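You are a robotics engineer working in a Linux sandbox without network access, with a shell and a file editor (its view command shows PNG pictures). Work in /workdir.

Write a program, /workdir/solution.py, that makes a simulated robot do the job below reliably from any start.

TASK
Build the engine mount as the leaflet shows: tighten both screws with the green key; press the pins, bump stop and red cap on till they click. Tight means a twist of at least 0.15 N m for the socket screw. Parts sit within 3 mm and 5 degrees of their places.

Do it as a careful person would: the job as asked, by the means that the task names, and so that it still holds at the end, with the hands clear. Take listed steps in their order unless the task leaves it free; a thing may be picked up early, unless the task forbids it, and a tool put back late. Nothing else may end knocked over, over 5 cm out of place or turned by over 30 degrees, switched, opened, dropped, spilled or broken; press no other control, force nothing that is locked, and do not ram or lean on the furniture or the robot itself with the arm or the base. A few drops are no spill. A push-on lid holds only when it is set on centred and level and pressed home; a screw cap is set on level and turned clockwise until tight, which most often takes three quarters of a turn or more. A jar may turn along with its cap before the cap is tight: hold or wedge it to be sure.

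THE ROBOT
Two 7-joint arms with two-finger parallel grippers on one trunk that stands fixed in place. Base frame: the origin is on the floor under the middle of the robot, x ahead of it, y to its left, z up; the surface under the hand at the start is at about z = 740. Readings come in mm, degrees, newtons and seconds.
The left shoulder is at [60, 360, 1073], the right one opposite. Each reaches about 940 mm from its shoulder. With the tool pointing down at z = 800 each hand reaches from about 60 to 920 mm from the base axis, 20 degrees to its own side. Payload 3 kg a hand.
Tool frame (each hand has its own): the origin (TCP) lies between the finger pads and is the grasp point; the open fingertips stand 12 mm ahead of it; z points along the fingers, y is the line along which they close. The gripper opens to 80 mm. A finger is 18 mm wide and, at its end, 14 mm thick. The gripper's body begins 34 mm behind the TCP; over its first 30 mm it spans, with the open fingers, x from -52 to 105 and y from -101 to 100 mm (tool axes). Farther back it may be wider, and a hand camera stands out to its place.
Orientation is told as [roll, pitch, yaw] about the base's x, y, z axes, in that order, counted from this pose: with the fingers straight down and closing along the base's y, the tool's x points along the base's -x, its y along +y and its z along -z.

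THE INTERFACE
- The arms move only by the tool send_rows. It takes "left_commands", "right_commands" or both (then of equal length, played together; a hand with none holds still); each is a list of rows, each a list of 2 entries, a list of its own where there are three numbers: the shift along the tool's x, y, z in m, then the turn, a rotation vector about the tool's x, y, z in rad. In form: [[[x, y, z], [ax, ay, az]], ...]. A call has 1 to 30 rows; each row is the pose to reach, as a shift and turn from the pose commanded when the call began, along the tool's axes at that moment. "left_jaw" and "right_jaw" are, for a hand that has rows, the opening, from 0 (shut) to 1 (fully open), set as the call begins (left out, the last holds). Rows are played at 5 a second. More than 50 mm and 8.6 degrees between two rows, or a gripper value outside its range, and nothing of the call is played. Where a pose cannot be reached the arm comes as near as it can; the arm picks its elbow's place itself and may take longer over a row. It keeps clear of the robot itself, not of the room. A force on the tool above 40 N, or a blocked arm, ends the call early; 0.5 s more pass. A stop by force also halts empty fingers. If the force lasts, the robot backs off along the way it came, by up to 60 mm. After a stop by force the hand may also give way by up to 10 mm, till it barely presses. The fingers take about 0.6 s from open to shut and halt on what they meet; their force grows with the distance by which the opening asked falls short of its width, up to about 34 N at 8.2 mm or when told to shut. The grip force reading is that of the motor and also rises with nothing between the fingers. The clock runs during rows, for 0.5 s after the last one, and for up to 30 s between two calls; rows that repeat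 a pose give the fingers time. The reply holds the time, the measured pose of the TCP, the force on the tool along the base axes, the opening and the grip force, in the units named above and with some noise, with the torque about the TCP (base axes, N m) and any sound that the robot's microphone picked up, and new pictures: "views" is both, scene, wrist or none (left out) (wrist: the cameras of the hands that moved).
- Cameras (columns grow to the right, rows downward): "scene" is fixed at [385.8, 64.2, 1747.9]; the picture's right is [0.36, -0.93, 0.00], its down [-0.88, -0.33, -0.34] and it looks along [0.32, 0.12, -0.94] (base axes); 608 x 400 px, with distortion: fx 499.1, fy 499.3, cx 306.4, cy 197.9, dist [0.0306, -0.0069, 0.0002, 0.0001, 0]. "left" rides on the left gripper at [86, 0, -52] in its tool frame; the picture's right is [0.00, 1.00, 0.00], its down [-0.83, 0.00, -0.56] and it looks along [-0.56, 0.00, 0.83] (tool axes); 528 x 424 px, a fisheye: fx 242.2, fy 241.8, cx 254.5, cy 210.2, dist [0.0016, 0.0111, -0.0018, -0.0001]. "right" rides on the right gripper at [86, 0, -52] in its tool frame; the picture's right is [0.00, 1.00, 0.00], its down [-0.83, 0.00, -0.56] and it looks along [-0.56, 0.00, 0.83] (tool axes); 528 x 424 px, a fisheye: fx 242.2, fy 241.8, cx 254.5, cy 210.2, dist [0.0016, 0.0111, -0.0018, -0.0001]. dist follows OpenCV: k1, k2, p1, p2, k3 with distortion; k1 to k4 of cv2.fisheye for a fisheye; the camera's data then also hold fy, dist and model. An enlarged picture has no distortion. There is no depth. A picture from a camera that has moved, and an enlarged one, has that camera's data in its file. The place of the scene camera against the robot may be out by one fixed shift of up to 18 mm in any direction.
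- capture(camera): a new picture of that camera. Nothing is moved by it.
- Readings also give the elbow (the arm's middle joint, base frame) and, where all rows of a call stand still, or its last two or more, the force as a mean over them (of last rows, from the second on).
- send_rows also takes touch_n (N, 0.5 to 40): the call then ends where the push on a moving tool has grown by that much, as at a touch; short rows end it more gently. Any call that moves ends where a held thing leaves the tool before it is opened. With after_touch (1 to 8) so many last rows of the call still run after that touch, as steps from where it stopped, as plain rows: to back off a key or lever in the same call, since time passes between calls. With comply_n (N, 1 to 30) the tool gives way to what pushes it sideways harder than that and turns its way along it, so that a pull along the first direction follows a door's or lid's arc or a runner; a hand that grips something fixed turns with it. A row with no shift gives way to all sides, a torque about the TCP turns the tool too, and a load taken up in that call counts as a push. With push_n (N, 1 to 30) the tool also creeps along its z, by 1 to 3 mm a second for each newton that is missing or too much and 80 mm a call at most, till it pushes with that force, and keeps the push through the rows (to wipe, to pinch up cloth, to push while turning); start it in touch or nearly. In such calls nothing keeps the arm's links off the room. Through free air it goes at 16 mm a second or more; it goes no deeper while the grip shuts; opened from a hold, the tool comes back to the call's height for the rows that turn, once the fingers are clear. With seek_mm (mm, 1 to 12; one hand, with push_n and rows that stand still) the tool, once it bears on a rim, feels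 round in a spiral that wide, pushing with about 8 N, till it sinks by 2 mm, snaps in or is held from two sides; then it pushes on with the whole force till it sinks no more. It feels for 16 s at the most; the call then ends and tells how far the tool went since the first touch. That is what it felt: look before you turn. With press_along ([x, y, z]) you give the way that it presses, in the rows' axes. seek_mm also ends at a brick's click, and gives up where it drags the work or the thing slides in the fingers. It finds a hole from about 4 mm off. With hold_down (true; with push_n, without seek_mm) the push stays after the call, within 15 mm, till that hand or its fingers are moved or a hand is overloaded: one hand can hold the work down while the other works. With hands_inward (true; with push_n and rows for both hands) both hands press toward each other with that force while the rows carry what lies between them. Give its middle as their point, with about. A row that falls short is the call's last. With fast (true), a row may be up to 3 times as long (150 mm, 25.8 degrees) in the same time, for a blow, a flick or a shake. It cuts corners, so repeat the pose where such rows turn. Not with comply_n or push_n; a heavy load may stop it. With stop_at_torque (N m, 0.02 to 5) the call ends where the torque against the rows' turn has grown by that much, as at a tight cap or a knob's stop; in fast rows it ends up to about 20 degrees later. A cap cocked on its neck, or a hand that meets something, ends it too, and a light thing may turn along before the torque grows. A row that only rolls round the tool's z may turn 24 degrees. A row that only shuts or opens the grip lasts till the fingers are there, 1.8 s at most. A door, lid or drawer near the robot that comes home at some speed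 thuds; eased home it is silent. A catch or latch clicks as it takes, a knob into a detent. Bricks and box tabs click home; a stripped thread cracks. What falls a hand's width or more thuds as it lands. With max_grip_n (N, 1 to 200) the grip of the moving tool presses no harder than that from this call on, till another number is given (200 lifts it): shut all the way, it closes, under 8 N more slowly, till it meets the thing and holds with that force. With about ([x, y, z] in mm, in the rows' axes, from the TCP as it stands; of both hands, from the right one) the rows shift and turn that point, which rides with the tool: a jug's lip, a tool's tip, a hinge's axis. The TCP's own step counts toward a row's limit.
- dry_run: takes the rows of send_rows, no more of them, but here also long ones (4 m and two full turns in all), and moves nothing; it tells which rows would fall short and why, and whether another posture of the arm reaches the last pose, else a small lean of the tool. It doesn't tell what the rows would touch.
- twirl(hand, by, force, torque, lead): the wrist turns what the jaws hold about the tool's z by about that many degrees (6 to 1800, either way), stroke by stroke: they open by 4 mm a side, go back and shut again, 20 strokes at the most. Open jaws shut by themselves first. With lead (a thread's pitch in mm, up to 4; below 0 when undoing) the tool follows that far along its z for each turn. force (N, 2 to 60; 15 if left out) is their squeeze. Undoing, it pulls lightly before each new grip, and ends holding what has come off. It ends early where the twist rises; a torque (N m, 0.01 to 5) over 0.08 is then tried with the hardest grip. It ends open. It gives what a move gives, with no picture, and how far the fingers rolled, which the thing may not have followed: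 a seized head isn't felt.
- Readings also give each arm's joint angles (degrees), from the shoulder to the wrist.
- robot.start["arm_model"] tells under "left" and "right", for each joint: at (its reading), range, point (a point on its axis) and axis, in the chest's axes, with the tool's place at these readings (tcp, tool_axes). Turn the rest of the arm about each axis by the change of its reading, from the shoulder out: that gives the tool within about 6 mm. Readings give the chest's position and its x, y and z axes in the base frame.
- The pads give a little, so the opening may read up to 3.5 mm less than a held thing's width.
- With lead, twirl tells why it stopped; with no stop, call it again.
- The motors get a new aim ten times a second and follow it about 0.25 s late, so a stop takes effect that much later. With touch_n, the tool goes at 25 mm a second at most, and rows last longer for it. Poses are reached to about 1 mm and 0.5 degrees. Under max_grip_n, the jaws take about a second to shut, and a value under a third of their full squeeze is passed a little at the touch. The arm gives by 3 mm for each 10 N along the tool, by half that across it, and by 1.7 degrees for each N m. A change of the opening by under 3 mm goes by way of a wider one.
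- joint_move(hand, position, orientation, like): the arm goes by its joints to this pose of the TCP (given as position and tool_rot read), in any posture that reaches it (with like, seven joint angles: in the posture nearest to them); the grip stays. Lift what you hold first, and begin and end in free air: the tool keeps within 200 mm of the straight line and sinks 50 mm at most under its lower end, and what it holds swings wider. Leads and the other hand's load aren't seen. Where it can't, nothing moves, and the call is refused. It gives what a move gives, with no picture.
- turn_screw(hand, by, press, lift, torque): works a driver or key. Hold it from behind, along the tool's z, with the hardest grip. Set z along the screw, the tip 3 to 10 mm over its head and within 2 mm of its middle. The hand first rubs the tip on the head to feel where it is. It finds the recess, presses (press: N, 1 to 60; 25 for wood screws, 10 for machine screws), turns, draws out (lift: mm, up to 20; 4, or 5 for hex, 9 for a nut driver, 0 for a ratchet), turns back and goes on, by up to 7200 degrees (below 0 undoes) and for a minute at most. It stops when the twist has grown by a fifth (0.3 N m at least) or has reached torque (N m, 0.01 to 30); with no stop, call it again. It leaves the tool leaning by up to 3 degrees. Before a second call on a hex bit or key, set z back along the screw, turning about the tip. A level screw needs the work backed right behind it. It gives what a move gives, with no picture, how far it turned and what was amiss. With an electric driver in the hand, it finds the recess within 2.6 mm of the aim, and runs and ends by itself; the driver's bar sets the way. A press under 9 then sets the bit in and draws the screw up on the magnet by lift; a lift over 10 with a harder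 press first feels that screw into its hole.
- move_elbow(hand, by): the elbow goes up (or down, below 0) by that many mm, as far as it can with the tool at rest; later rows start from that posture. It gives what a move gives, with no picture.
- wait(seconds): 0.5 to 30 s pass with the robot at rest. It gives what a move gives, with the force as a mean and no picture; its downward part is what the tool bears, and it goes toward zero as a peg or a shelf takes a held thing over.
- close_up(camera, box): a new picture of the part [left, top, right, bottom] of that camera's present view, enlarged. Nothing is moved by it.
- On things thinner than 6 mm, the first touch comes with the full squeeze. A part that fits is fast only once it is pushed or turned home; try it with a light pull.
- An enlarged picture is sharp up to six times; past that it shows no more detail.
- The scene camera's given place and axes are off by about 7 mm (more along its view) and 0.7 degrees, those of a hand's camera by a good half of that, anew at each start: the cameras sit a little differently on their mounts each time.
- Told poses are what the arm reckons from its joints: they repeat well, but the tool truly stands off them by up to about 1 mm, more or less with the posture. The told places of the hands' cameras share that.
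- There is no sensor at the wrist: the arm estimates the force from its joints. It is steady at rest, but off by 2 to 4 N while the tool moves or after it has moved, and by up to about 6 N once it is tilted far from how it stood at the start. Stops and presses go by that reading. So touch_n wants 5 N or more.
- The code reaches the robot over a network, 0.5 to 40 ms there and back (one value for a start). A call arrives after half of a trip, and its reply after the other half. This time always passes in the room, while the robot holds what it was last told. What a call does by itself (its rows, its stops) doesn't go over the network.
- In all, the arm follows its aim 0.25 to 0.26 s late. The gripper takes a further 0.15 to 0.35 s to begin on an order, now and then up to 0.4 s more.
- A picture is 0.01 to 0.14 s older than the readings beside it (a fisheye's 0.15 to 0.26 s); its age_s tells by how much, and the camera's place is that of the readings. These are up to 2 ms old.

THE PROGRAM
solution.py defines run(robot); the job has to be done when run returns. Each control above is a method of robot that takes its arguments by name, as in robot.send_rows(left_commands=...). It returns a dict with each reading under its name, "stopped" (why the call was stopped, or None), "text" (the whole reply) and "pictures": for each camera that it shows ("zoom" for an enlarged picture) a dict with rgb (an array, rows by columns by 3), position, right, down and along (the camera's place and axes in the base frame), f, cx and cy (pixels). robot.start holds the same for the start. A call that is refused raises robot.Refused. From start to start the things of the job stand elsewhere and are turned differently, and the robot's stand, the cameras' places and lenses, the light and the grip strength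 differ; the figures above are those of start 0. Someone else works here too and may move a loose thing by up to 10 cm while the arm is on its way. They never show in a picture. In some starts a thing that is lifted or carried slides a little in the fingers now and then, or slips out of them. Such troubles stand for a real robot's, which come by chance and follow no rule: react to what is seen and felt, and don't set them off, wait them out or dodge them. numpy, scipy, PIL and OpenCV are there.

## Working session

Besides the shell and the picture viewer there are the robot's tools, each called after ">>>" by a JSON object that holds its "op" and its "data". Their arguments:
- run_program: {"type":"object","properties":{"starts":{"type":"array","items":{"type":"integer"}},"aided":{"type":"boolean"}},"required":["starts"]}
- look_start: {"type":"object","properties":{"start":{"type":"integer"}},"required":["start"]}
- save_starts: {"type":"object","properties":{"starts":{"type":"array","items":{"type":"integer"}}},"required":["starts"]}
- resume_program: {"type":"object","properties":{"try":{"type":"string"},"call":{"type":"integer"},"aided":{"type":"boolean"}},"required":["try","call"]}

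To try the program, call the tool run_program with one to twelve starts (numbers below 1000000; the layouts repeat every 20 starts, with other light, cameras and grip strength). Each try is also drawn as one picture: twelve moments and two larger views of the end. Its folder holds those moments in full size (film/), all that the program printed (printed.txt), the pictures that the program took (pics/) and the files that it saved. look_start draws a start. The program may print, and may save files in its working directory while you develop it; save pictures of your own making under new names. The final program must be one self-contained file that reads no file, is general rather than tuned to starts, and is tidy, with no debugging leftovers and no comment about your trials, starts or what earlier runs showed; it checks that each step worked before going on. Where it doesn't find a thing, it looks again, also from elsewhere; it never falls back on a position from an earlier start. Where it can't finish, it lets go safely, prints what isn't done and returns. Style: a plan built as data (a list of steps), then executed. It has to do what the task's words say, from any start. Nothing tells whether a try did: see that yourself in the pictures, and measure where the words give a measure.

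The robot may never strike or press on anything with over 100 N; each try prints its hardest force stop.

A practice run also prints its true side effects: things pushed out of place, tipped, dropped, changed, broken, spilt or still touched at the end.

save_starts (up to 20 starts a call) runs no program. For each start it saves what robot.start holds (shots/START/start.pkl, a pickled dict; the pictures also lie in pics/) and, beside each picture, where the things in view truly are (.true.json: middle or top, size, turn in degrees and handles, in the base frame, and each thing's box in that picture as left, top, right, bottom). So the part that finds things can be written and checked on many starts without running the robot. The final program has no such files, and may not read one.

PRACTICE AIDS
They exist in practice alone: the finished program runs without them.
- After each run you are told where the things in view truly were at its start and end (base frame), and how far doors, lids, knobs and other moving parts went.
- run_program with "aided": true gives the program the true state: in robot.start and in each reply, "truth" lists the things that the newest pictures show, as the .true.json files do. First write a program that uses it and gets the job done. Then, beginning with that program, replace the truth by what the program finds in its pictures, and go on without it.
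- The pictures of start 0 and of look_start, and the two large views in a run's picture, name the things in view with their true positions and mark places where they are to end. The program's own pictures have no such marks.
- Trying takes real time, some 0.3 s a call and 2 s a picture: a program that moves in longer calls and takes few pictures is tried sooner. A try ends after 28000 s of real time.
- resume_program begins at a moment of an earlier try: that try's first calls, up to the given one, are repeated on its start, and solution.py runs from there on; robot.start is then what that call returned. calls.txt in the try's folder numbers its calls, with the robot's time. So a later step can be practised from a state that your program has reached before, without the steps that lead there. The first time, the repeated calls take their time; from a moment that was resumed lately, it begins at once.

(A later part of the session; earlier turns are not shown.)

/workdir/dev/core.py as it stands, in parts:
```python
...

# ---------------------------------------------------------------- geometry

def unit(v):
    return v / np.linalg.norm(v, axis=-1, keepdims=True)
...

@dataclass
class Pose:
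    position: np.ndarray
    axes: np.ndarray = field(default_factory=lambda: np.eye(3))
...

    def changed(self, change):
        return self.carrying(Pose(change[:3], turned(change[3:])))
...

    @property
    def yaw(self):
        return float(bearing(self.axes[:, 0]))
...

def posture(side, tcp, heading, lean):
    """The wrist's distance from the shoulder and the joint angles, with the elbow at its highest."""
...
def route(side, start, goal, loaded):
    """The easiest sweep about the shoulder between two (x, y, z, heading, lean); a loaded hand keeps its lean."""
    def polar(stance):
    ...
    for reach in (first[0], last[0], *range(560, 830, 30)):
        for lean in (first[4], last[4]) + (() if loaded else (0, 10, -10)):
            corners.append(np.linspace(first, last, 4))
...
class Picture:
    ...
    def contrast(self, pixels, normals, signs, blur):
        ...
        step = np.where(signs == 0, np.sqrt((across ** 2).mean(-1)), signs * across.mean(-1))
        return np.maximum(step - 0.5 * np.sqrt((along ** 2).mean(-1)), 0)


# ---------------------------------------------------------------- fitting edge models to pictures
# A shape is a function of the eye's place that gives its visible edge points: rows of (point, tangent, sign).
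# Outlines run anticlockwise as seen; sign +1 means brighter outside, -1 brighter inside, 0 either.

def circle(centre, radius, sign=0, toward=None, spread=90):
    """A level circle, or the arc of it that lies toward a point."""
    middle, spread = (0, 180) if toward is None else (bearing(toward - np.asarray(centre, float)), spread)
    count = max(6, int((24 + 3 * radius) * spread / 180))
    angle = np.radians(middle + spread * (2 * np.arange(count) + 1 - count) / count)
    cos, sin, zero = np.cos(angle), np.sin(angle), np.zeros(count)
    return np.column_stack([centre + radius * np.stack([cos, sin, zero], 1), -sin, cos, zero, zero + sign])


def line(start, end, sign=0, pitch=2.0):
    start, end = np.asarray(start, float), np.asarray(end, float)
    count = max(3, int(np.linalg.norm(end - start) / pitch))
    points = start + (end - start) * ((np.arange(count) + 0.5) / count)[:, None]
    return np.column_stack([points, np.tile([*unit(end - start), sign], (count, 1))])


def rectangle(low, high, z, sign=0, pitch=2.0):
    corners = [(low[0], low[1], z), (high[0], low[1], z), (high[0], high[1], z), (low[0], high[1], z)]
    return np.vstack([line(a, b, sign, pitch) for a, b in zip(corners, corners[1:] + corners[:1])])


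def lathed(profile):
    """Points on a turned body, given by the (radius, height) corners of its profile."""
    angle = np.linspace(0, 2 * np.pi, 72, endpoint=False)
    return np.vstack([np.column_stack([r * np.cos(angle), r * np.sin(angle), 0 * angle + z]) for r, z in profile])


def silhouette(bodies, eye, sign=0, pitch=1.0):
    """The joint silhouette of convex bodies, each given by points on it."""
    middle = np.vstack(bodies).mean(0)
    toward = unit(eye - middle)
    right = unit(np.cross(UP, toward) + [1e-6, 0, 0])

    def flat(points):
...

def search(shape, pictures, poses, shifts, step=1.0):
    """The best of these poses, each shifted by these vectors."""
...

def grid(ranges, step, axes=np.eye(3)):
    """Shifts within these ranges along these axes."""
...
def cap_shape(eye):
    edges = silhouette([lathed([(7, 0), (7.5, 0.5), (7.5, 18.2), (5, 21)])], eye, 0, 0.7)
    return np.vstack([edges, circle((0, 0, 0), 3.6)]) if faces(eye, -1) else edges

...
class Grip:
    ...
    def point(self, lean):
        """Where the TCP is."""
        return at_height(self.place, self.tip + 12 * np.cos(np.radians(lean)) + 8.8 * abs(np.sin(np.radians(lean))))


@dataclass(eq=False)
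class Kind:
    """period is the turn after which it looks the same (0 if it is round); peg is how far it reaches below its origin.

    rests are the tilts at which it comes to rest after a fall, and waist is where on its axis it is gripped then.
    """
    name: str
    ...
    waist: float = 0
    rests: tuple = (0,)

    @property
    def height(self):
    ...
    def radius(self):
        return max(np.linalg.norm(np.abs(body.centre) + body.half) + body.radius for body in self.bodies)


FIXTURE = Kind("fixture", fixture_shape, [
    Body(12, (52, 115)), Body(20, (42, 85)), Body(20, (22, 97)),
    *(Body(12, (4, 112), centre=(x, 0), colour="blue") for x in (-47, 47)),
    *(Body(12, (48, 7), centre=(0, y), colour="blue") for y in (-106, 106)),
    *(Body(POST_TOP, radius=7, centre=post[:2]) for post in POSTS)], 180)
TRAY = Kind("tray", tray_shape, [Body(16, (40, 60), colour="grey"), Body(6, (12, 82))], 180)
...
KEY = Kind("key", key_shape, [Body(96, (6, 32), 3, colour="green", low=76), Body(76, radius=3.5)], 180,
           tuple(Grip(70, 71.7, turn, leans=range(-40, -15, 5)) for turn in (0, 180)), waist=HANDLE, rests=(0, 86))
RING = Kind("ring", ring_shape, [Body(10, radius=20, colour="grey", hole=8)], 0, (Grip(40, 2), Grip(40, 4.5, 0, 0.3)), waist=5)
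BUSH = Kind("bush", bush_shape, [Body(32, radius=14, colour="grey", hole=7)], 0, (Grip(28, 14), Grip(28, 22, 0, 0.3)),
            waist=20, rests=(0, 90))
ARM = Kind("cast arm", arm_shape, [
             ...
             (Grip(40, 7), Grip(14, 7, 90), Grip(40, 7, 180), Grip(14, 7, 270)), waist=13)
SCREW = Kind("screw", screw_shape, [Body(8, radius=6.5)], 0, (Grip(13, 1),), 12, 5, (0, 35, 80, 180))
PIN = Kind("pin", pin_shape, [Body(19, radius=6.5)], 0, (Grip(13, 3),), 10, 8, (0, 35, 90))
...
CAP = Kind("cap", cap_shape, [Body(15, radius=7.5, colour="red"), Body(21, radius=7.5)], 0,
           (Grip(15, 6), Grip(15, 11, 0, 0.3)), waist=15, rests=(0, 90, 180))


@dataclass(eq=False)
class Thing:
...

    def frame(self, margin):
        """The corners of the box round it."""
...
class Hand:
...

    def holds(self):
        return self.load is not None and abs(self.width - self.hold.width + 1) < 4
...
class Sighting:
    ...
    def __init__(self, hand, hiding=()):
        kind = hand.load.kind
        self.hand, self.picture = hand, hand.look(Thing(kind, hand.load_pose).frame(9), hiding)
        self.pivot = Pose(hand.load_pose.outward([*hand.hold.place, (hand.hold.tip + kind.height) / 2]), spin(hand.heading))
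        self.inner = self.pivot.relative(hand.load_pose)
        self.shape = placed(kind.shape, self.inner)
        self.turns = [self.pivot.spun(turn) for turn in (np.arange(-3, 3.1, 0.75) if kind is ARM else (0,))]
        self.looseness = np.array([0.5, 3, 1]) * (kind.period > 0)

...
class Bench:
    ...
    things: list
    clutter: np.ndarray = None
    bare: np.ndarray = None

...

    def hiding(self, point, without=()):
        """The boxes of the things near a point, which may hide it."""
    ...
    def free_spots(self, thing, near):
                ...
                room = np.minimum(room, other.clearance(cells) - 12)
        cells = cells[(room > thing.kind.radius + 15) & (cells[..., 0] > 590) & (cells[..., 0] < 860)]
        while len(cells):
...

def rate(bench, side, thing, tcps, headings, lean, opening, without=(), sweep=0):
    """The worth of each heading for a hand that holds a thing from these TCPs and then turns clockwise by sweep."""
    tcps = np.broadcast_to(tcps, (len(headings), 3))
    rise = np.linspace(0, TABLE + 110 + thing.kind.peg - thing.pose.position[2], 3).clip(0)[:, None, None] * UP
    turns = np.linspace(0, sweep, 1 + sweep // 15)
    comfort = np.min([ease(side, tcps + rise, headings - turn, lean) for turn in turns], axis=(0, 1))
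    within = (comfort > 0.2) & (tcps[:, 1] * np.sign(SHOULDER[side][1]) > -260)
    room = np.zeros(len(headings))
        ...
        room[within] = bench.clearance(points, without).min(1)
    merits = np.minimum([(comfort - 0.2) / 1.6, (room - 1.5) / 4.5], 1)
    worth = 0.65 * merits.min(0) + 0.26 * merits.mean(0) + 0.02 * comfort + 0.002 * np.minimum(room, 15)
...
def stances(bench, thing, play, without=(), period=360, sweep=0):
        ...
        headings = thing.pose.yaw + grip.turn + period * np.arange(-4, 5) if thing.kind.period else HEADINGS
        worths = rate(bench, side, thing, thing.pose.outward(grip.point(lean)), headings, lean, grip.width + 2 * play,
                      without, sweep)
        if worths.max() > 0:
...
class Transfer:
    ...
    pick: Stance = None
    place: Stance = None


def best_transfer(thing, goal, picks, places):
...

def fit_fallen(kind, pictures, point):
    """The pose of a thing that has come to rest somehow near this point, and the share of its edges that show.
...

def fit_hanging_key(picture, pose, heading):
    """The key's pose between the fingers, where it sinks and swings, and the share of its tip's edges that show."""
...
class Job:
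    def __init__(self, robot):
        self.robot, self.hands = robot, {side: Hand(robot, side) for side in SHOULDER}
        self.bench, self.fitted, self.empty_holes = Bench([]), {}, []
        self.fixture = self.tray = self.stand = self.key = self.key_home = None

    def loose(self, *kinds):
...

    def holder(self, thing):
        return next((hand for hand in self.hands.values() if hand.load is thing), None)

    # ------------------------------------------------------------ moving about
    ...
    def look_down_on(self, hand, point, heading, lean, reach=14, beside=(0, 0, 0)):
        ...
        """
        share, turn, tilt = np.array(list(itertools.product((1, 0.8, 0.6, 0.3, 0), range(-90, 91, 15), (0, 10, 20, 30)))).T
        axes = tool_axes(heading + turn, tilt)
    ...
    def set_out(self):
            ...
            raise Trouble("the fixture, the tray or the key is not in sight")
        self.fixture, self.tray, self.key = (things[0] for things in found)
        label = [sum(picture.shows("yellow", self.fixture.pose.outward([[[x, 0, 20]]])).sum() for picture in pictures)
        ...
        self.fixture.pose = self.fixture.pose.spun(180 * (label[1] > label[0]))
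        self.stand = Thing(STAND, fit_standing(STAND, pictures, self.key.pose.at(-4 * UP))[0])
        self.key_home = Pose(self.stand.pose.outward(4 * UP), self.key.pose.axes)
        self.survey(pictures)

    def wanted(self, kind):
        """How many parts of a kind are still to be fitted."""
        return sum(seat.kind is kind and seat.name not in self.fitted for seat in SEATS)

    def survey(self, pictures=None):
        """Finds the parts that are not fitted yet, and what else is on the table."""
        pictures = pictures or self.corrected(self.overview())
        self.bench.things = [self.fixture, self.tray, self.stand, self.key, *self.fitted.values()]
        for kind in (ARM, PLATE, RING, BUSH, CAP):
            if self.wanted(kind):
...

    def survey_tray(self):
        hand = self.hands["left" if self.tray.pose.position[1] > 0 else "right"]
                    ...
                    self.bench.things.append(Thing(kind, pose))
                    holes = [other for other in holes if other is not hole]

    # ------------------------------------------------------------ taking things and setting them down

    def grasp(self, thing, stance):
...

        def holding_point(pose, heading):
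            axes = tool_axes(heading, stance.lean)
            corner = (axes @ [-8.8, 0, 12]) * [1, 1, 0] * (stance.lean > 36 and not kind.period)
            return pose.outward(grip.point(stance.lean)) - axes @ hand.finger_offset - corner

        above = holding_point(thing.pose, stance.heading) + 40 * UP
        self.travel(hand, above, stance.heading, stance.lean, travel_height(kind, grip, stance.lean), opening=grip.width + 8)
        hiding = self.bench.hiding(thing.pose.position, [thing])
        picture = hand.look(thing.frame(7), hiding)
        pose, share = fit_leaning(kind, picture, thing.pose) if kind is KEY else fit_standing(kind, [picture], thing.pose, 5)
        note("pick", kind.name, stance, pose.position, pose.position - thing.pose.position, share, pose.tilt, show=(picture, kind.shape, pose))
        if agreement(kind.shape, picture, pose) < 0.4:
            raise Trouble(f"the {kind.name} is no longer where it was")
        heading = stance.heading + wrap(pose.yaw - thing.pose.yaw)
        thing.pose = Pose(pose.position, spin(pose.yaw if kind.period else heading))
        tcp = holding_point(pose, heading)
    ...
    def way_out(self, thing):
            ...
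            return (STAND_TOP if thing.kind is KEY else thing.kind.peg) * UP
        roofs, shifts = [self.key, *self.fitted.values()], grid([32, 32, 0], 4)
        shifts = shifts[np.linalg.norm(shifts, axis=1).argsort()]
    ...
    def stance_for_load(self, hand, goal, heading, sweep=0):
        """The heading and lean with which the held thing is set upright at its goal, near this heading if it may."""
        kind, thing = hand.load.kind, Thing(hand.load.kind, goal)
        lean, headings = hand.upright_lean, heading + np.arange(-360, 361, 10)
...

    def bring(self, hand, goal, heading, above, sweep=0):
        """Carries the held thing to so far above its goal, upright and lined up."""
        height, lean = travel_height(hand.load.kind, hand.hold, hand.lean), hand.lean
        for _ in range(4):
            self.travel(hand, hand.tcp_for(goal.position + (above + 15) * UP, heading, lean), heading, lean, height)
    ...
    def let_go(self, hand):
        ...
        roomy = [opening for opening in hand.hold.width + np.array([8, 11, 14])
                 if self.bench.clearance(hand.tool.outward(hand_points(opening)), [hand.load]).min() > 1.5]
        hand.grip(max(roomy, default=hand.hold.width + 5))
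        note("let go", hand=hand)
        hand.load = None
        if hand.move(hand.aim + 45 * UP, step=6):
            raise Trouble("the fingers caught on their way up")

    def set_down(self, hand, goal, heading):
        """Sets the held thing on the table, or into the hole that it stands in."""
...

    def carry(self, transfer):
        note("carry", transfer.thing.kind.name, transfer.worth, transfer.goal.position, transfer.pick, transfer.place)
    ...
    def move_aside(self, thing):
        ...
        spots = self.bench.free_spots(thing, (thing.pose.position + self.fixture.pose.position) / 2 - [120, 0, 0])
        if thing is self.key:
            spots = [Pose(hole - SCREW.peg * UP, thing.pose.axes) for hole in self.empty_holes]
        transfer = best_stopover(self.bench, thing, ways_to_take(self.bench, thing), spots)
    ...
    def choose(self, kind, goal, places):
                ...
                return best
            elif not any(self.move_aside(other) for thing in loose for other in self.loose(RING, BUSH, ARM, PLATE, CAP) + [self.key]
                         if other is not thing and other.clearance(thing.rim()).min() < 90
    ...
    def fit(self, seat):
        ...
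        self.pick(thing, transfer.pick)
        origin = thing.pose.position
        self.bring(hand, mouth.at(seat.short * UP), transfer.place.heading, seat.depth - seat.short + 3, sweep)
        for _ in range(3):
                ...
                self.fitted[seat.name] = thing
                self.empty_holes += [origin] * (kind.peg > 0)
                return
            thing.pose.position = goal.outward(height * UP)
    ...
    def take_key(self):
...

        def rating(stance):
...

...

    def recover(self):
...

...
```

View /workdir/tmp/a.png

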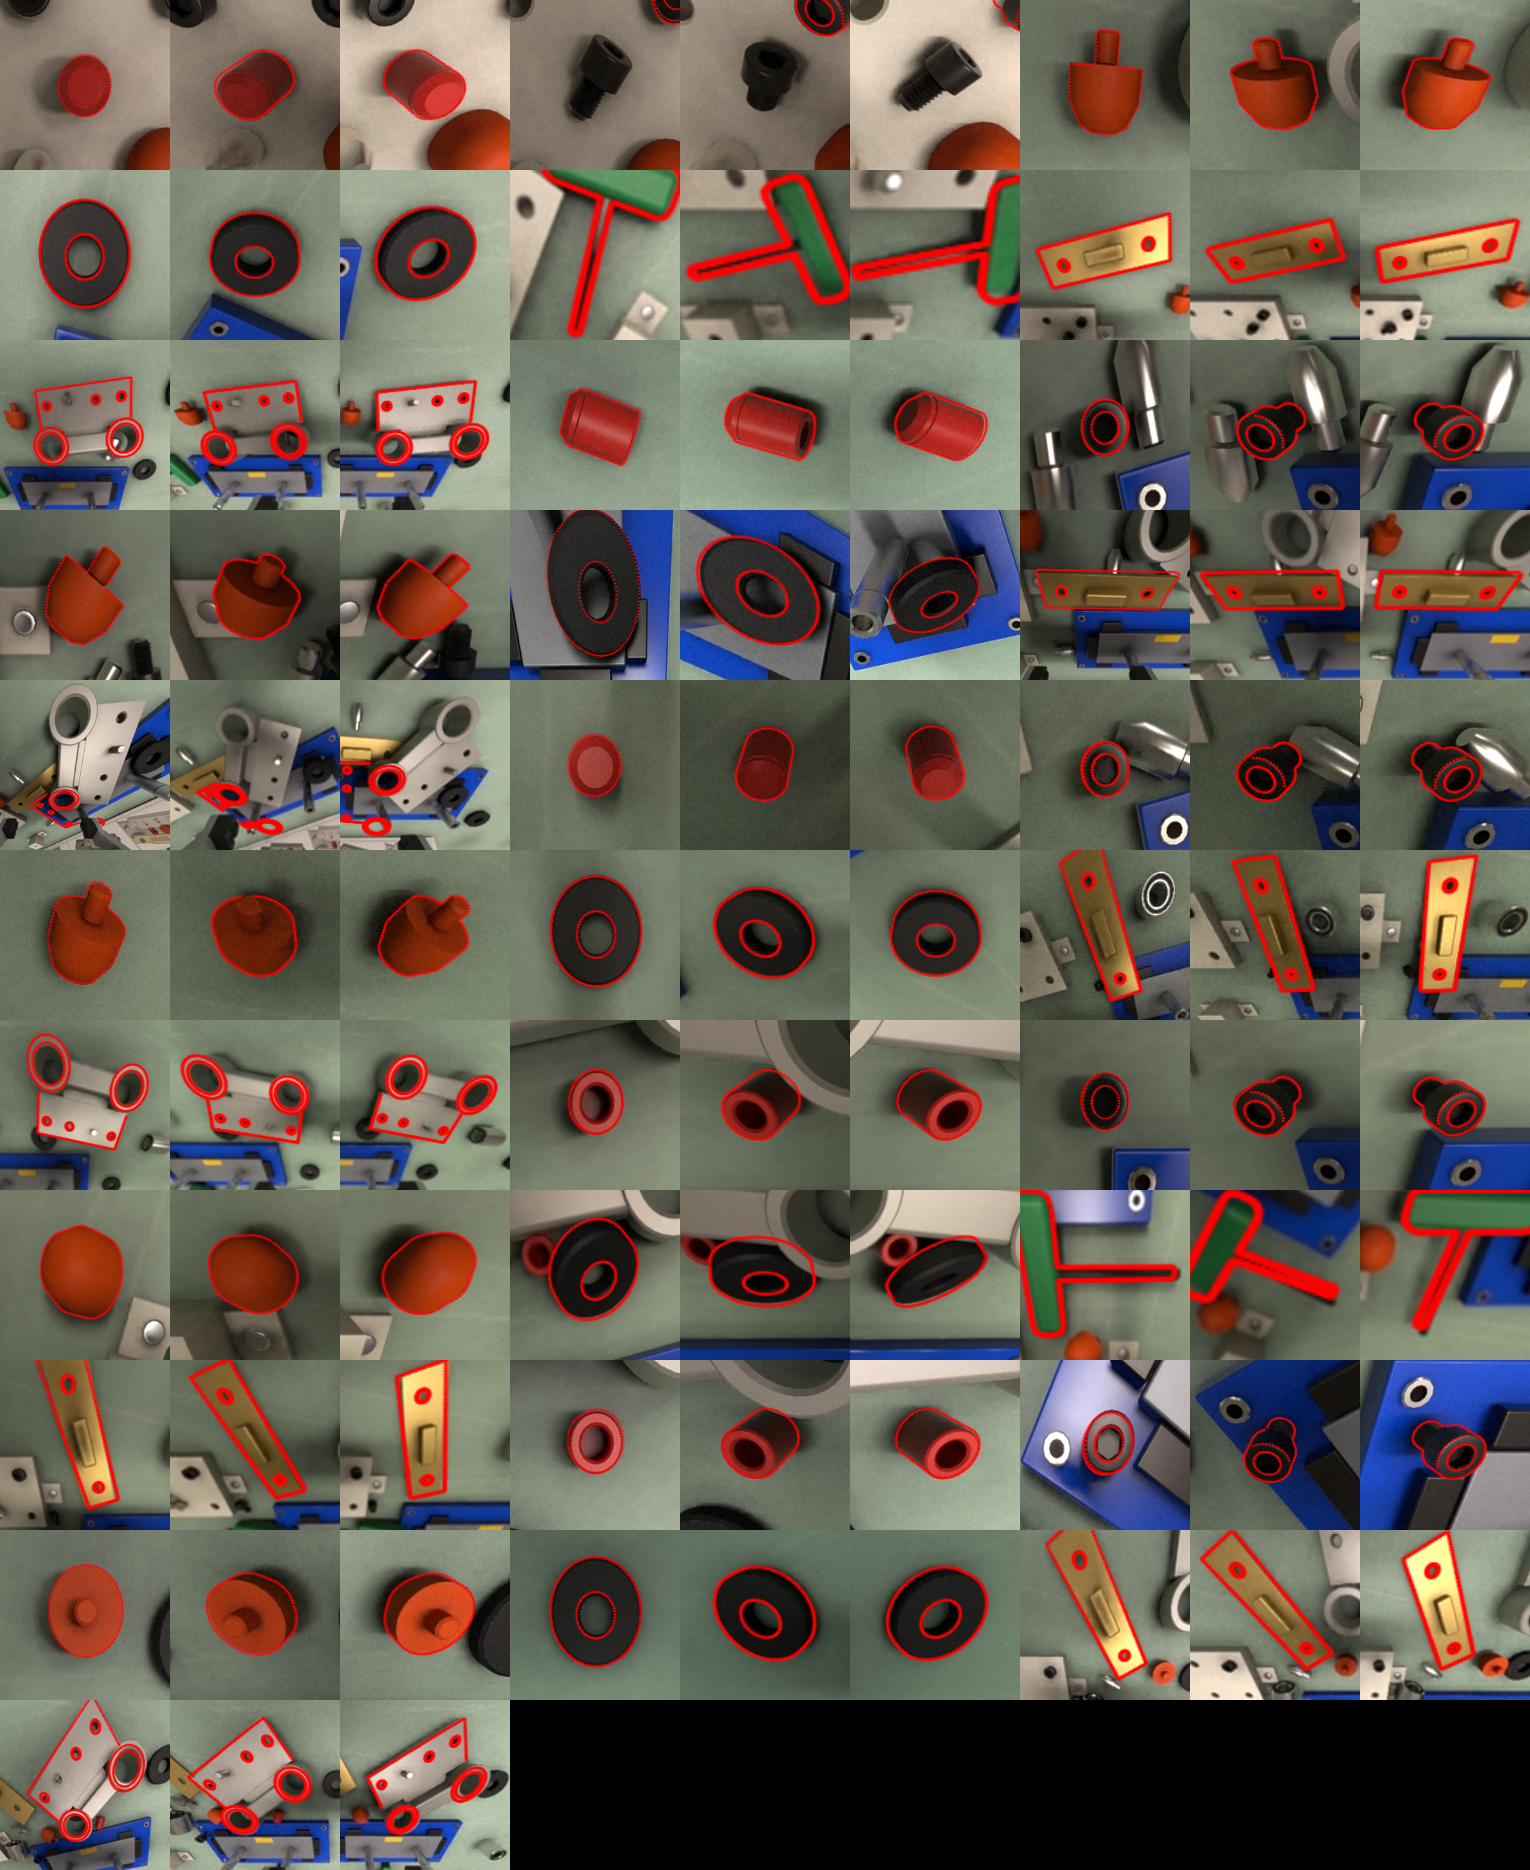

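```bash
cd /workdir
cat > tmp/e.py <<'EOF'
import sys,re; sys.path.insert(0,'/workdir/dev')
from ed import *
f='20_pictures.py'
sub(f,'''        return np.maximum(step - 0.5 * np.sqrt((along ** 2).mean(-1)), 0)
''','''        return np.maximum(step - 0.5 * np.sqrt((along ** 2).mean(-1)), 0)

    def scores(self, shape, pose, shifts, tolerance):
        """How well a shape's edges show, from 0 to 1, at each shift from a pose."""
        edges = visible_edges(shape, self, pose)
        if len(edges) < 8:
            return np.zeros(len(shifts))
        pixels = self.project(pose.outward(edges[:, :3]) + shifts[:, None])
        blur = 0.6 * tolerance / pixel_size(self, pose.position)
        contrast = self.contrast(pixels, edge_pixels(self, pose, edges)[1], edges[:, 6], blur)
        return (contrast / (contrast + 12)).mean(1)

    @cached_property
    def slopes(self):
        """The slopes of the logarithm of each colour, by column and by row."""
        soft = cv2.GaussianBlur(np.log(self.rgb + 10), (0, 0), 1.2)
        return np.array([cv2.Sobel(soft, -1, *order) * 3 / 8 for order in ((1, 0), (0, 1))])

    @property
    def steepness(self):
        return np.sqrt((self.slopes ** 2).sum(0).mean(-1))


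class Outlines:
    """The edges of a picture that have plain ground beyond them: a faint outline counts, and a highlight doesn't."""

    def __init__(self, picture, point):
        self.picture, self.millimetre, self.widened = picture, 1 / pixel_size(picture, point), {}
        busy, self.maps = cv2.GaussianBlur(picture.steepness, (0, 0), 1.5), []
        for angle in np.arange(16) * 22.5:
            ways = np.float32(spin(angle)[:2, :2].T)
            across, along = np.sqrt((np.tensordot(ways, picture.slopes, 1) ** 2).mean(-1))
            beyond = ndimage.shift(busy, -max(1.6 * self.millimetre, 6) * ways[0, ::-1], order=0)
            step = np.maximum(across - along, 0)
            self.maps.append(step ** 2 / (step ** 2 + 0.02 ** 2 + 0.8 * beyond ** 2))

    def scores(self, shape, pose, shifts, tolerance):
        """How well a shape's edges show, from 0 to 1, at each shift from a pose."""
        radius = max(int(0.7 * tolerance * self.millimetre), 1)
        if radius not in self.widened:
            disc = cv2.getStructuringElement(cv2.MORPH_ELLIPSE, (2 * radius + 1,) * 2)
            self.widened[radius] = np.array([cv2.GaussianBlur(cv2.dilate(one, disc), (0, 0), radius / 2) for one in self.maps])
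        edges = shape(pose.inward(self.picture.position))
        edges = edges[::max(1, len(edges) // 60)]
        ways = np.round(bearing(edge_pixels(self.picture, pose, edges)[1]) / 22.5).astype(int) % 16
        pixels = self.picture.project(pose.outward(edges[:, :3]) + shifts[:, None]) + 0.5
        columns, rows = np.clip(pixels, 0, np.array(self.maps[0].shape[::-1]) - 1).astype(int).transpose(2, 0, 1)
        return self.widened[radius][ways, rows, columns].mean(1)
''')
between(f,'def search(','def grid(','''def search(shape, pictures, poses, shifts, tolerance):
    """The best of these poses, each shifted by these vectors."""
    scores = np.array([sum(picture.scores(shape, pose, shifts, tolerance) for picture in pictures) for pose in poses])
    if not scores.any():
        return poses[len(poses) // 2]
    number, shift = np.unravel_index(scores.argmax(), scores.shape)
    return Pose(poses[number].position + shifts[shift], poses[number].axes)


''')
f='10_geometry.py'
sub(f,'''    def changed(self, change):''','''    def inverse(self):
        return self.relative(Pose(np.zeros(3)))

    def changed(self, change):''')
sub(f,'''def posture(side''','''def upright_lean(held):
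    """The lean at which a thing with this pose in the tool's frame is upright."""
    return np.degrees(np.arctan2(held.axes[0, 2], -held.axes[2, 2]))


def posture(side''')
sub(f,'''; a loaded hand keeps its lean."""''','''; a load is not tipped needlessly."""''')
sub(f,'''        for lean in (first[4], last[4]) + (() if loaded else (0, 10, -10)):''','''        for lean in (first[4], last[4]) + (() if loaded and abs(first[4] - last[4]) < 30 else (0, 10, -10)):''')
f='30_shapes.py'
sub(f,"circle((0, 0, 0), 3.6)]) if faces","circle((0, 0, 0), 4.2, -1)]) if faces")
sub(f,'''    rests are the tilts at which it comes to rest after a fall, and waist is where on its axis it is gripped then.
''','''    waist is where on its axis it is gripped after a fall, and rests are the tilts at which it then comes to rest.
    A fallen thing has a kind of its own, and inner is its true pose in that kind's frame.
''')
sub(f,'''    rests: tuple = (0,)
''','''    rests: tuple = (0,)
    inner: Pose = None
''')
sub(f,'''body.radius for body in self.bodies)

''','''body.radius for body in self.bodies)

    @property
    def size(self):
        """How far it reaches from its middle, however it lies."""
        return max(self.radius, 0.7 * self.height)

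''')
sub(f,"rests=(0, 86))","rests=(0, 90))"); sub(f,"(0, 35, 80, 180)","(0, 35, 74, 180)")
sub(f,'''abs(np.sin(np.radians(lean))))

''','''abs(np.sin(np.radians(lean))))

    def tcp(self, pose, heading, lean):
        """The TCP's place on a thing at this pose; a hand that leans far grips with the lowest corner of its pads."""
        corner = tool_axes(heading, lean) @ [-8.8, 0, 12] * [1, 1, 0]
        return pose.outward(self.point(lean)) - corner * (lean > 36)

''')
sub(f,'''    def frame(self, margin):''','''    def lowest(self):
        """The height of its lowest point."""
        edges = self.kind.shape(self.pose.inward(self.pose.position + [900, 0, 0]))
        return min(self.pose.outward(edges[:, :3])[:, 2].min(), self.pose.position[2])

    def frame(self, margin):''')
sub(f,'''@dataclass(eq=False)
class Thing''','''PARTS = (ARM, PLATE, RING, BUSH, CAP, STOP, SCREW, PIN)


@dataclass(eq=False)
class Thing''')
sub(f,"waist=15, rests=(0, 90, 180))\n\n\nPARTS","waist=15, rests=(0, 90, 180))\nPARTS")
f='40_hand.py'
between(f,'    @property\n    def upright_lean','    def holds','')
sub(f,"self.looseness = np.array([0.5, 3, 1]) * (kind.period > 0)","self.looseness = np.array([0.5, 3 if kind is ARM else 0.3, 1]) * (kind.period > 0)")
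f='45_plan.py'
sub(f,"room > thing.kind.radius + 15) & (cells","room > thing.kind.size + 15) & (cells")
sub(f,'''opening, without=(), sweep=0):
    """The worth of each heading for a hand that holds a thing from these TCPs and then turns clockwise by sweep."""''',
'''opening, without=(), sweep=0, reserve=1.0):
    """The worth of each heading for a hand that holds a thing from these TCPs and then turns clockwise by sweep.

    reserve scales the least comfort and room that will do.
    """''')
sub(f,"within = (comfort > 0.2) &","within = (comfort > 0.2 * reserve) &")
sub(f,"[(comfort - 0.2) / 1.6, (room - 1.5) / 4.5]","[(comfort - 0.2 * reserve) / 1.6, (room - 1.5 * reserve) / 4.5]")
sub(f,'''        worths = rate(bench, side, thing, thing.pose.outward(grip.point(lean)), headings, lean, grip.width + 2 * play,
                      without, sweep)''','''        worths = rate(bench, side, thing, grip.tcp(thing.pose, headings, lean), headings, lean, grip.width + 2 * play,
                      without, sweep)''')
sub(f,'''    tcps = np.broadcast_to(tcps, (len(headings), 3))
''','')
sub(f,'''@dataclass
class Transfer:
    """A thing's way to a goal, with one hand, lean and grip."""''','''def ways_to_set(bench, side, goal, held, width, heading, sweep=0, reserve=1.0):
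    """The headings, round about this one, that set a thing so held upright as the goal stands, and their worths."""
    lean, headings = upright_lean(held), heading + np.arange(-360, 361, 10)
    if goal.kind.period:
        turn = goal.pose.yaw - bearing(tool_axes(heading, lean) @ held.axes[:, 0])
        period = 360 if goal.kind is KEY else goal.kind.period
        headings = heading + wrap(turn, period) + period * np.arange(-2, 3)
    tcps = goal.pose.position - tool_axes(headings, lean) @ held.position
    return headings, rate(bench, side, goal, tcps, headings, lean, width + 5, (), sweep, reserve)


@dataclass
class Transfer:
    """A thing's way to a goal with one hand and grip; the fingers let it go so far short of the goal."""''')
sub(f,'''    place: Stance = None
''','''    place: Stance = None
    short: float = 0
''')
between('50_survey.py','def fit_fallen','def fit_hanging_key','')
open('/workdir/src/55_fallen.py','w').write('''

# ---------------------------------------------------------------- things that have fallen

def edge_maps(pictures, things):
    """For each picture, the steepness of its edges over each cell, and which cells it sees past the movable things."""
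    blocks = [block for thing in things if thing.kind.grips for block in thing.blocks(4)]
    seen = np.array([picture.sees(CELLS + 12 * UP, blocks) for picture in pictures])
    return seen * [picture.sample(picture.project(CELLS + 12 * UP), picture.steepness) for picture in pictures], seen


def new_spots(kind, before, after, holes):
    """The places, likeliest for this kind first, where there are edges now that were not there before."""
    growth = after[0] - 1.3 * ndimage.maximum_filter(before[0], (1, 3, 3)) - 0.04
    novelty = np.clip(growth, 0, 0.15).sum(0) / np.maximum(after[1].sum(0), 1.5)
    for hole in holes:
        novelty[np.linalg.norm((CELLS - hole)[..., :2], axis=-1) < 8] = 0
    novelty = ndimage.gaussian_filter(novelty, (3 + kind.size / 5) / CELL)
    while novelty.max() > 0.01:
        spot = CELLS[np.unravel_index(novelty.argmax(), novelty.shape)]
        yield spot + 10 * UP
        novelty[np.linalg.norm(CELLS - spot, axis=-1) < 18 + kind.size] = 0


def resting(kind, point, yaw, tilt):
    """The pose of a thing that rests on the table with its waist over a point, tilted toward a bearing."""
    pose = Pose(point, spin(yaw) @ turned([0, tilt, 0])).at(-kind.waist * UP)
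    return Pose(pose.position + (TABLE - Thing(kind, pose).lowest()) * UP, pose.axes)


def guess_fallen(kind, outlines, point, others):
    """Rough poses, about its waist, of a thing near this point, for each way to rest and each sector of bearings."""
    shape, step = placed(kind.shape, Pose(-kind.waist * UP)), 1.2 + kind.size / 50

    def best(views, poses, shifts):
        places = poses[0].position + shifts
        room = np.min([other.clearance(places * [1, 1, other.kind is not kind]) for other in others], axis=0)
        return search(shape, views, poses, shifts[room >= min(room.max(), 0)], step)

    for tilt in kind.rests:
        span = 360 if tilt % 180 else max(kind.period, 1)
        for sector, lift in itertools.product(range(0, span, 30), (2, 16, 44)):
            poses = [resting(kind, point, yaw, tilt).at(kind.waist * UP) for yaw in range(sector, min(sector + 30, span), 5)]
            floor = poses[0].position[2]
            pose = best(outlines[:1], poses, grid([12 + kind.size] * 2 + [0], step) + lift * UP)
            ray = outlines[0].picture.position - pose.position
            rises = np.arange(max(floor - pose.position[2] - 1, -16), 20, step)[:, None, None] * ray / ray[2]
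            yield best(outlines, [pose], (grid([step, step, 0], step) + rises).reshape(-1, 3))


def fit_fallen(kind, pictures, point, others):
    """A thing that has come to rest somehow near this point, clear of others, and how well it shows (0 to 1).

    The first picture is from overhead.
    """
    shape, step = placed(kind.shape, Pose(-kind.waist * UP)), 1.2 + kind.size / 50
    outlines, fits = [Outlines(picture, point) for picture in pictures], [(0, 0, None)]

    def score(pose, tolerance):
        return np.mean([outline.scores(shape, pose, np.zeros((1, 3)), tolerance) for outline in outlines])

    for pose in sorted(guess_fallen(kind, outlines, point, others), key=lambda pose: -score(pose, step))[:10]:
        for lean, spacing, tolerance in ((24, 8, step), (8, 4, step / 2), (3, 1.5, 0.5)):
            leans = [pose.changed(np.array([0, 0, 0, *turn])) for turn in grid([lean, lean, 0], spacing)]
            pose = search(shape, outlines, leans, grid([2 * tolerance, 2 * tolerance, 3 * tolerance], tolerance), tolerance)
        pose, _ = refine(shape, pictures, pose, [2, 2, 2, 4, 4, 4 * (kind.period > 0)], step / 2)
        share = 0.7 * score(pose, 0.5) + 0.3 * np.mean([agreement(shape, picture, pose) for picture in pictures])
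        length = sum(len(shape(pose.inward(picture.position))) for picture in pictures)
        thing = Thing(kind, pose.at(-kind.waist * UP))
        if thing.lowest() > TABLE - 3.5:
            fits.append(((share - 0.3) * np.sqrt(length), share, thing))
    _, share, thing = max(fits, key=lambda fit: fit[0])
    return thing, share


def as_it_lies(thing):
    """A fallen thing as an upright one of a kind of its own, with its origin under its waist and its top toward x."""
    kind, pose, usual = thing.kind, thing.pose, min(thing.kind.grips, key=lambda grip: grip.width)
    top, waist = pose.axes[:, 2], pose.outward(kind.waist * UP)
    yaw = bearing(pose.spun(usual.turn).axes[:, 1]) - 90 if kind.period else bearing(top)
    yaw += 180 * (kind is KEY and abs(wrap(yaw - bearing(top))) > 90)
    pitch = np.degrees(np.arctan2(top @ spin(yaw)[:, 0], top[2]))
    pitch -= wrap(pitch, 90) * (abs(wrap(pitch, 90)) < 6)
    depth = min(waist[2] - thing.lowest(), 8)
    frame = Pose(waist - depth * UP, spin(yaw))
    grips = [Grip(usual.width, tip, turn, 0.1 * (tip - 1), leans=range(-35, 55, 5)) for tip in (1, 3) for turn in (0, 180)]
    if abs(pitch - 90) < 20 and not kind.period:
        middle = (kind.height - kind.peg) / 2 - kind.waist
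        grips += [Grip(kind.height + kind.peg, 1, turn, 0.4, (middle, aside), range(-10, 30, 10))
                  for turn in (90, 270) for aside in (0, -4.5, 4.5)]
    corners = frame.inward([*thing.frame(0), *pose.outward(4 * CUBE - kind.peg * UP)])
    low, high = corners.min(0), corners.max(0)
    body = Body(high[2], (high - low)[:2] / 2, centre=(high + low)[:2] / 2, low=low[2])
    squared = Pose(depth * UP, turned([0, pitch, 0])).at(-kind.waist * UP).spun(-usual.turn)
    period = 360 if kind.period or pitch % 180 else 0
    return Thing(Kind(kind.name, placed(kind.shape, frame.relative(pose)), [body], period, tuple(grips), inner=squared), frame)


def regarded(held, kind, other):
    """The pose of a held thing of a fallen kind, as one of another kind."""
    held = held.carrying(kind.inner)
    return held.carrying(other.inner.inverse()) if other.inner else held


def best_turnover(bench, fallen, goals):
    """The best transfer by which a fallen thing comes to stand, or to lie, like one of these things."""
    best, picks = Transfer(), ways_to_take(bench, fallen).values()
    for goal, pick in itertools.product(goals, picks):
        tool = Pose(pick.grip.tcp(fallen.pose, pick.heading, pick.lean), tool_axes(pick.heading, pick.lean))
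        held = regarded(tool.relative(Pose(fallen.pose.position, spin(pick.heading - pick.grip.turn))), fallen.kind, goal.kind)
        lean = upright_lean(held)
        if abs(held.axes[1, 2]) > 0.4 or not -50 < lean < 60 or pick.worth < best.worth:
            continue
        for short in np.arange(0, max(goal.kind.peg - 3, 7), 2):
            raised = Thing(goal.kind, goal.pose.at(short * UP))
            headings, worths = ways_to_set(bench, pick.side, raised, held, pick.grip.width, 180)
            worth = min(pick.worth, worths.max()) * (1 - pick.grip.drawback - 0.03 * short - 0.001 * abs(lean - 10))
            if worth > max(best.worth, 0):
                place = replace(pick, lean=lean, heading=headings[worths.argmax()], worth=worths.max())
                best = Transfer(worth, fallen, goal, pick, place, short)
    return best
''')
f='60_job.py'
sub(f,'''        self.bench, self.fitted, self.empty_holes = Bench([]), {}, []
        self.fixture = self.tray = self.stand = self.key = self.key_home = None
''','''        self.bench, self.fitted, self.holes = Bench([]), {}, []
        self.fixture = self.tray = self.stand = self.key = self.key_home = self.first_edges = None
''')
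sub(f,'''    def holder(self, thing):''','''    def wanted(self, kind):
        """How many things of a kind have to stand ready."""
        return (kind is KEY) + sum(seat.kind is kind and seat.name not in self.fitted for seat in SEATS)

    def empty_holes(self):
        return [hole for hole in self.holes
                if all(np.linalg.norm((thing.pose.position - hole)[:2]) > 10 for thing in self.loose(KEY, *PARTS))]

    def holder(self, thing):''')
between(f,'''    def wanted(self, kind):
        """How many parts''','    def survey_tray','''    def survey(self, pictures):
        """Finds the parts that are not fitted yet, and what else is on the table."""
        self.bench.things = [self.fixture, self.tray, self.stand, *self.loose(KEY), *self.fitted.values()]
        for kind in PARTS:
            if self.wanted(kind) and not kind.peg:
                self.find(kind, pictures, self.wanted(kind))
        if self.wanted(STOP):
            self.survey_tray()
        self.bench.map_clutter(pictures)
        note("clutter", bench=self.bench)

''')
sub(f,'''        self.survey(pictures)
''','''        self.survey(pictures)
        self.first_edges = edge_maps(pictures, self.bench.things)
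''')
sub(f,'''                    holes = [other for other in holes if other is not hole]
''','''                    holes = [other for other in holes if other is not hole]
        self.holes = self.holes or [thing.pose.position.copy() for thing in self.loose(STOP, SCREW, PIN)]
''')
sub(f,"itertools.product((1, 0.8, 0.6, 0.3, 0), range","itertools.product((1, 0.8, 0.6, 0.3, 0, -0.5, -1), range")
between(f,'''        def holding_point(pose, heading):''','''        above = holding''','''        def holding_point(pose, heading):
            return grip.tcp(pose, heading, stance.lean) - tool_axes(heading, stance.lean) @ hand.finger_offset

''')
sub(f,'''        hiding = self.bench.hiding(thing.pose.position, [thing])
        picture = hand.look(thing.frame(7), hiding)
        pose, share = fit_leaning(kind, picture, thing.pose) if kind is KEY else fit_standing(kind, [picture], thing.pose, 5)
''','''        self.bench.things.remove(thing)
        hiding = self.bench.hiding(thing.pose.position)
        picture = hand.look(thing.frame(7), hiding)
        if kind is KEY:
            pose, share = fit_leaning(kind, picture, thing.pose)
        elif kind.inner:
            pose = search(kind.shape, [Outlines(picture, thing.pose.position)], [thing.pose], grid([3, 3, 0], 0.25), 0.6)
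            share = agreement(kind.shape, picture, pose)
        else:
            pose, share = fit_standing(kind, [picture], thing.pose, 5)
''')
sub(f,"if agreement(kind.shape, picture, pose) < 0.4:\n            raise Trouble(f\"the {kind.name} is no","if agreement(kind.shape, picture, pose) < (0.25 if kind.inner else 0.4):\n            raise Trouble(f\"the {kind.name} is no")
sub(f,"spin(pose.yaw if kind.period else heading))","spin(pose.yaw if kind.period else heading - grip.turn))")
sub(f,"roofs, shifts = [self.key, *self.fitted.values()], grid([32, 32, 0], 4)","roofs, shifts = [self.stand, *self.loose(KEY), *self.fitted.values()], grid([32, 32, 0], 4)")
between(f,'''        kind, thing = hand.load.kind, Thing(hand.load.kind, goal)''','    def bring','''        kind = hand.load.kind
        headings, worths = ways_to_set(self.bench, hand.side, Thing(kind, goal), hand.held, hand.hold.width, heading, sweep, 0.1)
        if not worths.any():
            raise Trouble(f"the {kind.name} can't be set there as it lies in the fingers")
        return headings[np.where(worths > 0, worths - np.abs(headings - heading) / 60, -np.inf).argmax()], upright_lean(hand.held)

''')
sub(f,"hand.hold, hand.lean), hand.lean\n        for _ in range(4)","hand.hold, hand.lean), upright_lean(hand.held)\n        for _ in range(4)")
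sub(f,"matching(), hand.upright_lean","matching(), upright_lean(hand.held)")
sub(f,"hand_points(opening)), [hand.load]).min() > 1.5]","hand_points(opening))).min() > 1.5]")
sub(f,'''        note("let go", hand=hand)
''','''        note("let go", hand=hand)
        self.bench.things.append(hand.load)
''')
between(f,'    def set_down','    def carry(','''    def set_down(self, hand, goal, heading, short=0.0):
        """Sets the held thing on the table or into a hole, and lets it go so far short of that."""
        thing, raised = hand.load, goal.at(short * UP)
        depth = STAND_TOP - 4 if thing.kind is KEY else thing.kind.peg
        self.bring(hand, raised, heading, max(depth - short, 0) + 3)
        self.slide_home(hand, raised, beyond=0 if short else 6)
        self.let_go(hand)
        if short or thing.kind is not KEY:
            thing.pose.position[2] = goal.position[2]

''')
sub(f,"for hole in self.empty_holes]","for hole in self.empty_holes()]")
sub(f,"        origin = thing.pose.position\n","")
sub(f,"                self.empty_holes += [origin] * (kind.peg > 0)\n","")
sub(f,"self.loose(RING, BUSH, ARM, PLATE, CAP) + [self.key]","self.loose(RING, BUSH, ARM, PLATE, CAP, KEY)")
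sub(f,'''        screws = [thing for thing in self.fitted.values() if thing.kind is SCREW]
''','''        screws = [thing for thing in self.fitted.values() if thing.kind is SCREW]
        if not self.loose(KEY):
            raise Trouble("the key is not in sight")
''')
sub(f,'''        elif np.linalg.norm(self.key.pose.position - self.key_home.position) > 8:''','''        elif not self.loose(KEY):
            raise Trouble("the key is not in sight")
        elif np.linalg.norm(self.key.pose.position - self.key_home.position) > 8:''')
between(f,'    def recover','    def carry_out','''    def empty(self, hand):
        """Puts back what a hand holds, or else lets it down on a free spot however it lies in the fingers."""
        if hand.holds():
            with contextlib.suppress(Trouble):
                self.put_back(hand)
        if hand.holds():
            spot = next(self.bench.free_spots(hand.load, hand.tcp), hand.tool).position
            height = travel_height(hand.load.kind, hand.hold, hand.lean)
            with contextlib.suppress(Trouble):
                self.travel(hand, at_height(spot, height), hand.heading, hand.lean, height)
                hand.move(at_height(hand.aim, TABLE + 15), step=5, touch_n=8)
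            hand.grip(hand.hold.width + 10)
        hand.load = None

    def seek(self, kind, points):
        """The thing of a kind that shows best near one of these points, in close looks from three sides."""
        best, least = None, 0.45
        for point in itertools.islice(points, 6):
            pictures = [self.look_down_on(self.hands["left" if point[1] + aside > 0 else "right"], point, 180, 0,
                                          25 + 1.6 * kind.size, np.array([-60 * (aside != 0), aside, 0]))
                        for aside in (0, 100, -100)]
            thing, share = fit_fallen(kind, pictures, point, self.bench.things)
            for picture in pictures * (thing is not None):
                note("seek", kind.name, point, share, thing.pose.position, thing.pose.tilt, bearing(thing.pose.axes[:, 2]), thing.lowest(), show=(picture, kind.shape, thing.pose))
            if share > least:
                best, least = thing, share
            if share > 0.65:
                break
        return best

    def homes(self, thing):
        """The poses at which a thing may stand ready."""
        if thing.kind is KEY:
            return [self.key_home, self.key_home.spun(180)]
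        if thing.kind.peg:
            return [Pose(hole) for hole in self.empty_holes()]
        near = (thing.pose.position + self.fixture.pose.position) / 2 - [120, 0, 0]
        return list(itertools.islice(self.bench.free_spots(thing, near), 12))

    def turnover(self, thing, fallen):
        """The transfer that stands a fallen thing where it belongs, or else lays it so that this can be done."""
        kind, homes = thing.kind, [Thing(thing.kind, home) for home in self.homes(thing)]
        direct = best_turnover(self.bench, fallen, homes)
        if direct.worth > 0.25 or len(kind.rests) == 1 or not homes:
            return direct
        shoulder = SHOULDER["left" if homes[0].pose.position[1] > 0 else "right"]
        near = np.array([700, np.clip(thing.pose.position[1], -200, 200), TABLE])
        for spot in itertools.islice(self.bench.free_spots(Thing(replace(kind, period=0), thing.pose), near), 20):
            tilt = min(kind.rests, key=lambda rest: abs(rest - 90))
            toward = bearing(shoulder - spot.position)
            waist = spot.position + spin(toward) @ [kind.waist - (kind.height - kind.peg) / 2, 0, 0]
            lying = as_it_lies(Thing(kind, resting(kind, waist, toward, tilt)))
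            detour = best_turnover(self.bench, fallen, [lying])
            if detour.thing and best_turnover(self.bench, lying, homes).worth > direct.worth * (direct.worth > 0) + 0.1:
                return detour
        return direct

    def set_right(self, thing, pictures):
        """Takes a thing that was found anew into account, and moves it if it doesn't stand ready; tells whether it did."""
        kind, place = thing.kind, thing.pose.position
        ready = [home.position for home in self.homes(thing)] if kind.peg or kind is KEY else [at_height(place, TABLE)]
        ready = [home for home in ready if np.linalg.norm(home - place) < 2.5 and thing.pose.tilt < 6]
        fallen = Thing(kind, Pose(at_height(place, ready[0][2]), spin(thing.pose.yaw))) if ready else as_it_lies(thing)
        self.bench.things.append(fallen)
        self.bench.map_clutter(pictures)
        if not ready:
            transfer = self.turnover(thing, fallen)
            note("turnover", kind.name, transfer.worth, transfer.pick, transfer.place, transfer.short, transfer.goal and (transfer.goal.pose.position, transfer.goal.kind is kind))
            if not transfer.thing:
                raise Trouble(f"the hands find no way to take the fallen {kind.name}")
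            hand, goal = self.hands[transfer.pick.side], transfer.goal
            self.pick(fallen, transfer.pick)
            hand.load, hand.held = Thing(goal.kind, goal.pose), regarded(hand.held, fallen.kind, goal.kind)
            hand.hold = replace(goal.kind.grips[0], width=hand.hold.width)
            self.set_down(hand, goal.pose, transfer.place.heading, transfer.short)
        return not ready

    def retrieve(self):
        """Looks at the table anew, and closely at whatever is not where it was left; tells whether it moved something."""
        known, pictures = self.loose(*PARTS), self.corrected(self.overview())
        self.survey(pictures)
        strange = [thing for thing in self.loose(*PARTS) if all(
            other.kind is not thing.kind or np.linalg.norm(other.pose.position - thing.pose.position) > 5 for other in known)]
        for kind in (KEY, *PARTS):
            doubted = [thing for thing in strange if thing.kind is kind]
            self.bench.things = [thing for thing in self.bench.things if thing not in doubted]
            for _ in range(self.wanted(kind) - len(self.loose(kind))):
                doubt = doubted.pop(0) if doubted else None
                spots = new_spots(kind, self.first_edges, edge_maps(pictures, self.bench.things), self.holes)
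                thing = self.seek(kind, itertools.chain([doubt.pose.position + 10 * UP] if doubt else [], spots)) or doubt
                if thing and self.set_right(thing, pictures):
                    return True
        return False

    def recover(self):
        """Empties the hands, and sets right whatever has fallen."""
        for hand in self.hands.values():
            self.empty(hand)
        for _ in range(6 if self.first_edges else 0):
            if not self.retrieve():
                break

''')
between(f,'''            with contextlib.suppress(Trouble, self.robot.Refused):
                if hand.holds():''','\n\n# ------','''            with contextlib.suppress(Trouble, self.robot.Refused):
                self.empty(hand)
                self.park(hand)
''')
# the key is whatever key is on the bench or in a hand
sub(f,"self.fixture = self.tray = self.stand = self.key = self.key_home","self.fixture = self.tray = self.stand = self.key_home")
sub(f,'''    def holder(self, thing):
        return next((hand for hand in self.hands.values() if hand.load is thing), None)
''','''    def key_holder(self):
        return next((hand for hand in self.hands.values() if hand.load and hand.load.kind is KEY), None)

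    def standing_key(self):
        if not self.loose(KEY):
            raise Trouble("the key is not in sight")
        return self.loose(KEY)[0]
''')
sub(f,"self.fixture, self.tray, self.key = (things","self.fixture, self.tray, key = (things")
sub(f,"pictures, self.key.pose.at(-4 * UP))","pictures, key.pose.at(-4 * UP))")
sub(f,"self.key.pose.axes)\n        self.survey","key.pose.axes)\n        self.survey")
sub(f,"if thing is self.key:","if thing.kind is KEY:")
sub(f,'''        screws = [thing for thing in self.fitted.values() if thing.kind is SCREW]
        if not self.loose(KEY):
            raise Trouble("the key is not in sight")
''','''        key, screws = self.standing_key(), [thing for thing in self.fitted.values() if thing.kind is SCREW]
''')
sub(f,"ways_to_take(self.bench, self.key).values(), key=rating","ways_to_take(self.bench, key).values(), key=rating")
sub(f,"self.pick(self.key, stance)","self.pick(key, stance)")
sub(f,"hand = self.holder(self.key) or self.take_key()","hand = self.key_holder() or self.take_key()")
between(f,"        if self.holder(self.key):",'''            if not transfer.thing:
                raise Trouble("the hands find no way to bring the key''','''        if self.key_holder():
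            self.put_back(self.key_holder(), self.key_home)
        key = self.standing_key()
        if np.linalg.norm(key.pose.position - self.key_home.position) > 8:
            places = stances(self.bench, Thing(KEY, self.key_home), 2.5, [key])
            transfer = best_transfer(key, self.key_home, ways_to_take(self.bench, key), places)
''')
# clutter as a method of the bench
f='45_plan.py'
sub(f,'''    def hiding(self''','''    def map_clutter(self, pictures):
        self.clutter, self.bare = clutter_map(pictures, self.things)

    def hiding(self''')
sub(f,"    clutter: np.ndarray = None\n","    clutter: np.ndarray = None\n")
EOF
python3 tmp/e.py && ./build.sh && grep -n "self.key\b\|upright_lean\|empty_holes" src/*.py | cut -c1-140; python3 -m pyflakes dev/core.py 2>&1 | grep -v "'note'" | head
```

```text
2143 solution.py
src/10_geometry.py:107:def upright_lean(held):
src/45_plan.py:118:    lean, headings = upright_lean(held), heading + np.arange(-360, 361, 10)
src/55_fallen.py:111:        lean = upright_lean(held)
src/60_job.py:35:    def empty_holes(self):
src/60_job.py:308:        return headings[np.where(worths > 0, worths - np.abs(headings - heading) / 60, -np.inf).argmax()], upright_lean(ha
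src/60_job.py:312:        height, lean = travel_height(hand.load.kind, hand.hold, hand.lean), upright_lean(hand.held)
src/60_job.py:354:            spots = [Pose(hole - SCREW.peg * UP, thing.pose.axes) for hole in self.empty_holes()]
src/60_job.py:543:        top, heading, lean = screw.pose.outward(8 * UP), matching(), upright_lean(hand.held)
src/60_job.py:649:            return [Pose(hole) for hole in self.empty_holes()]
python3.13: No module named pyflakes
```

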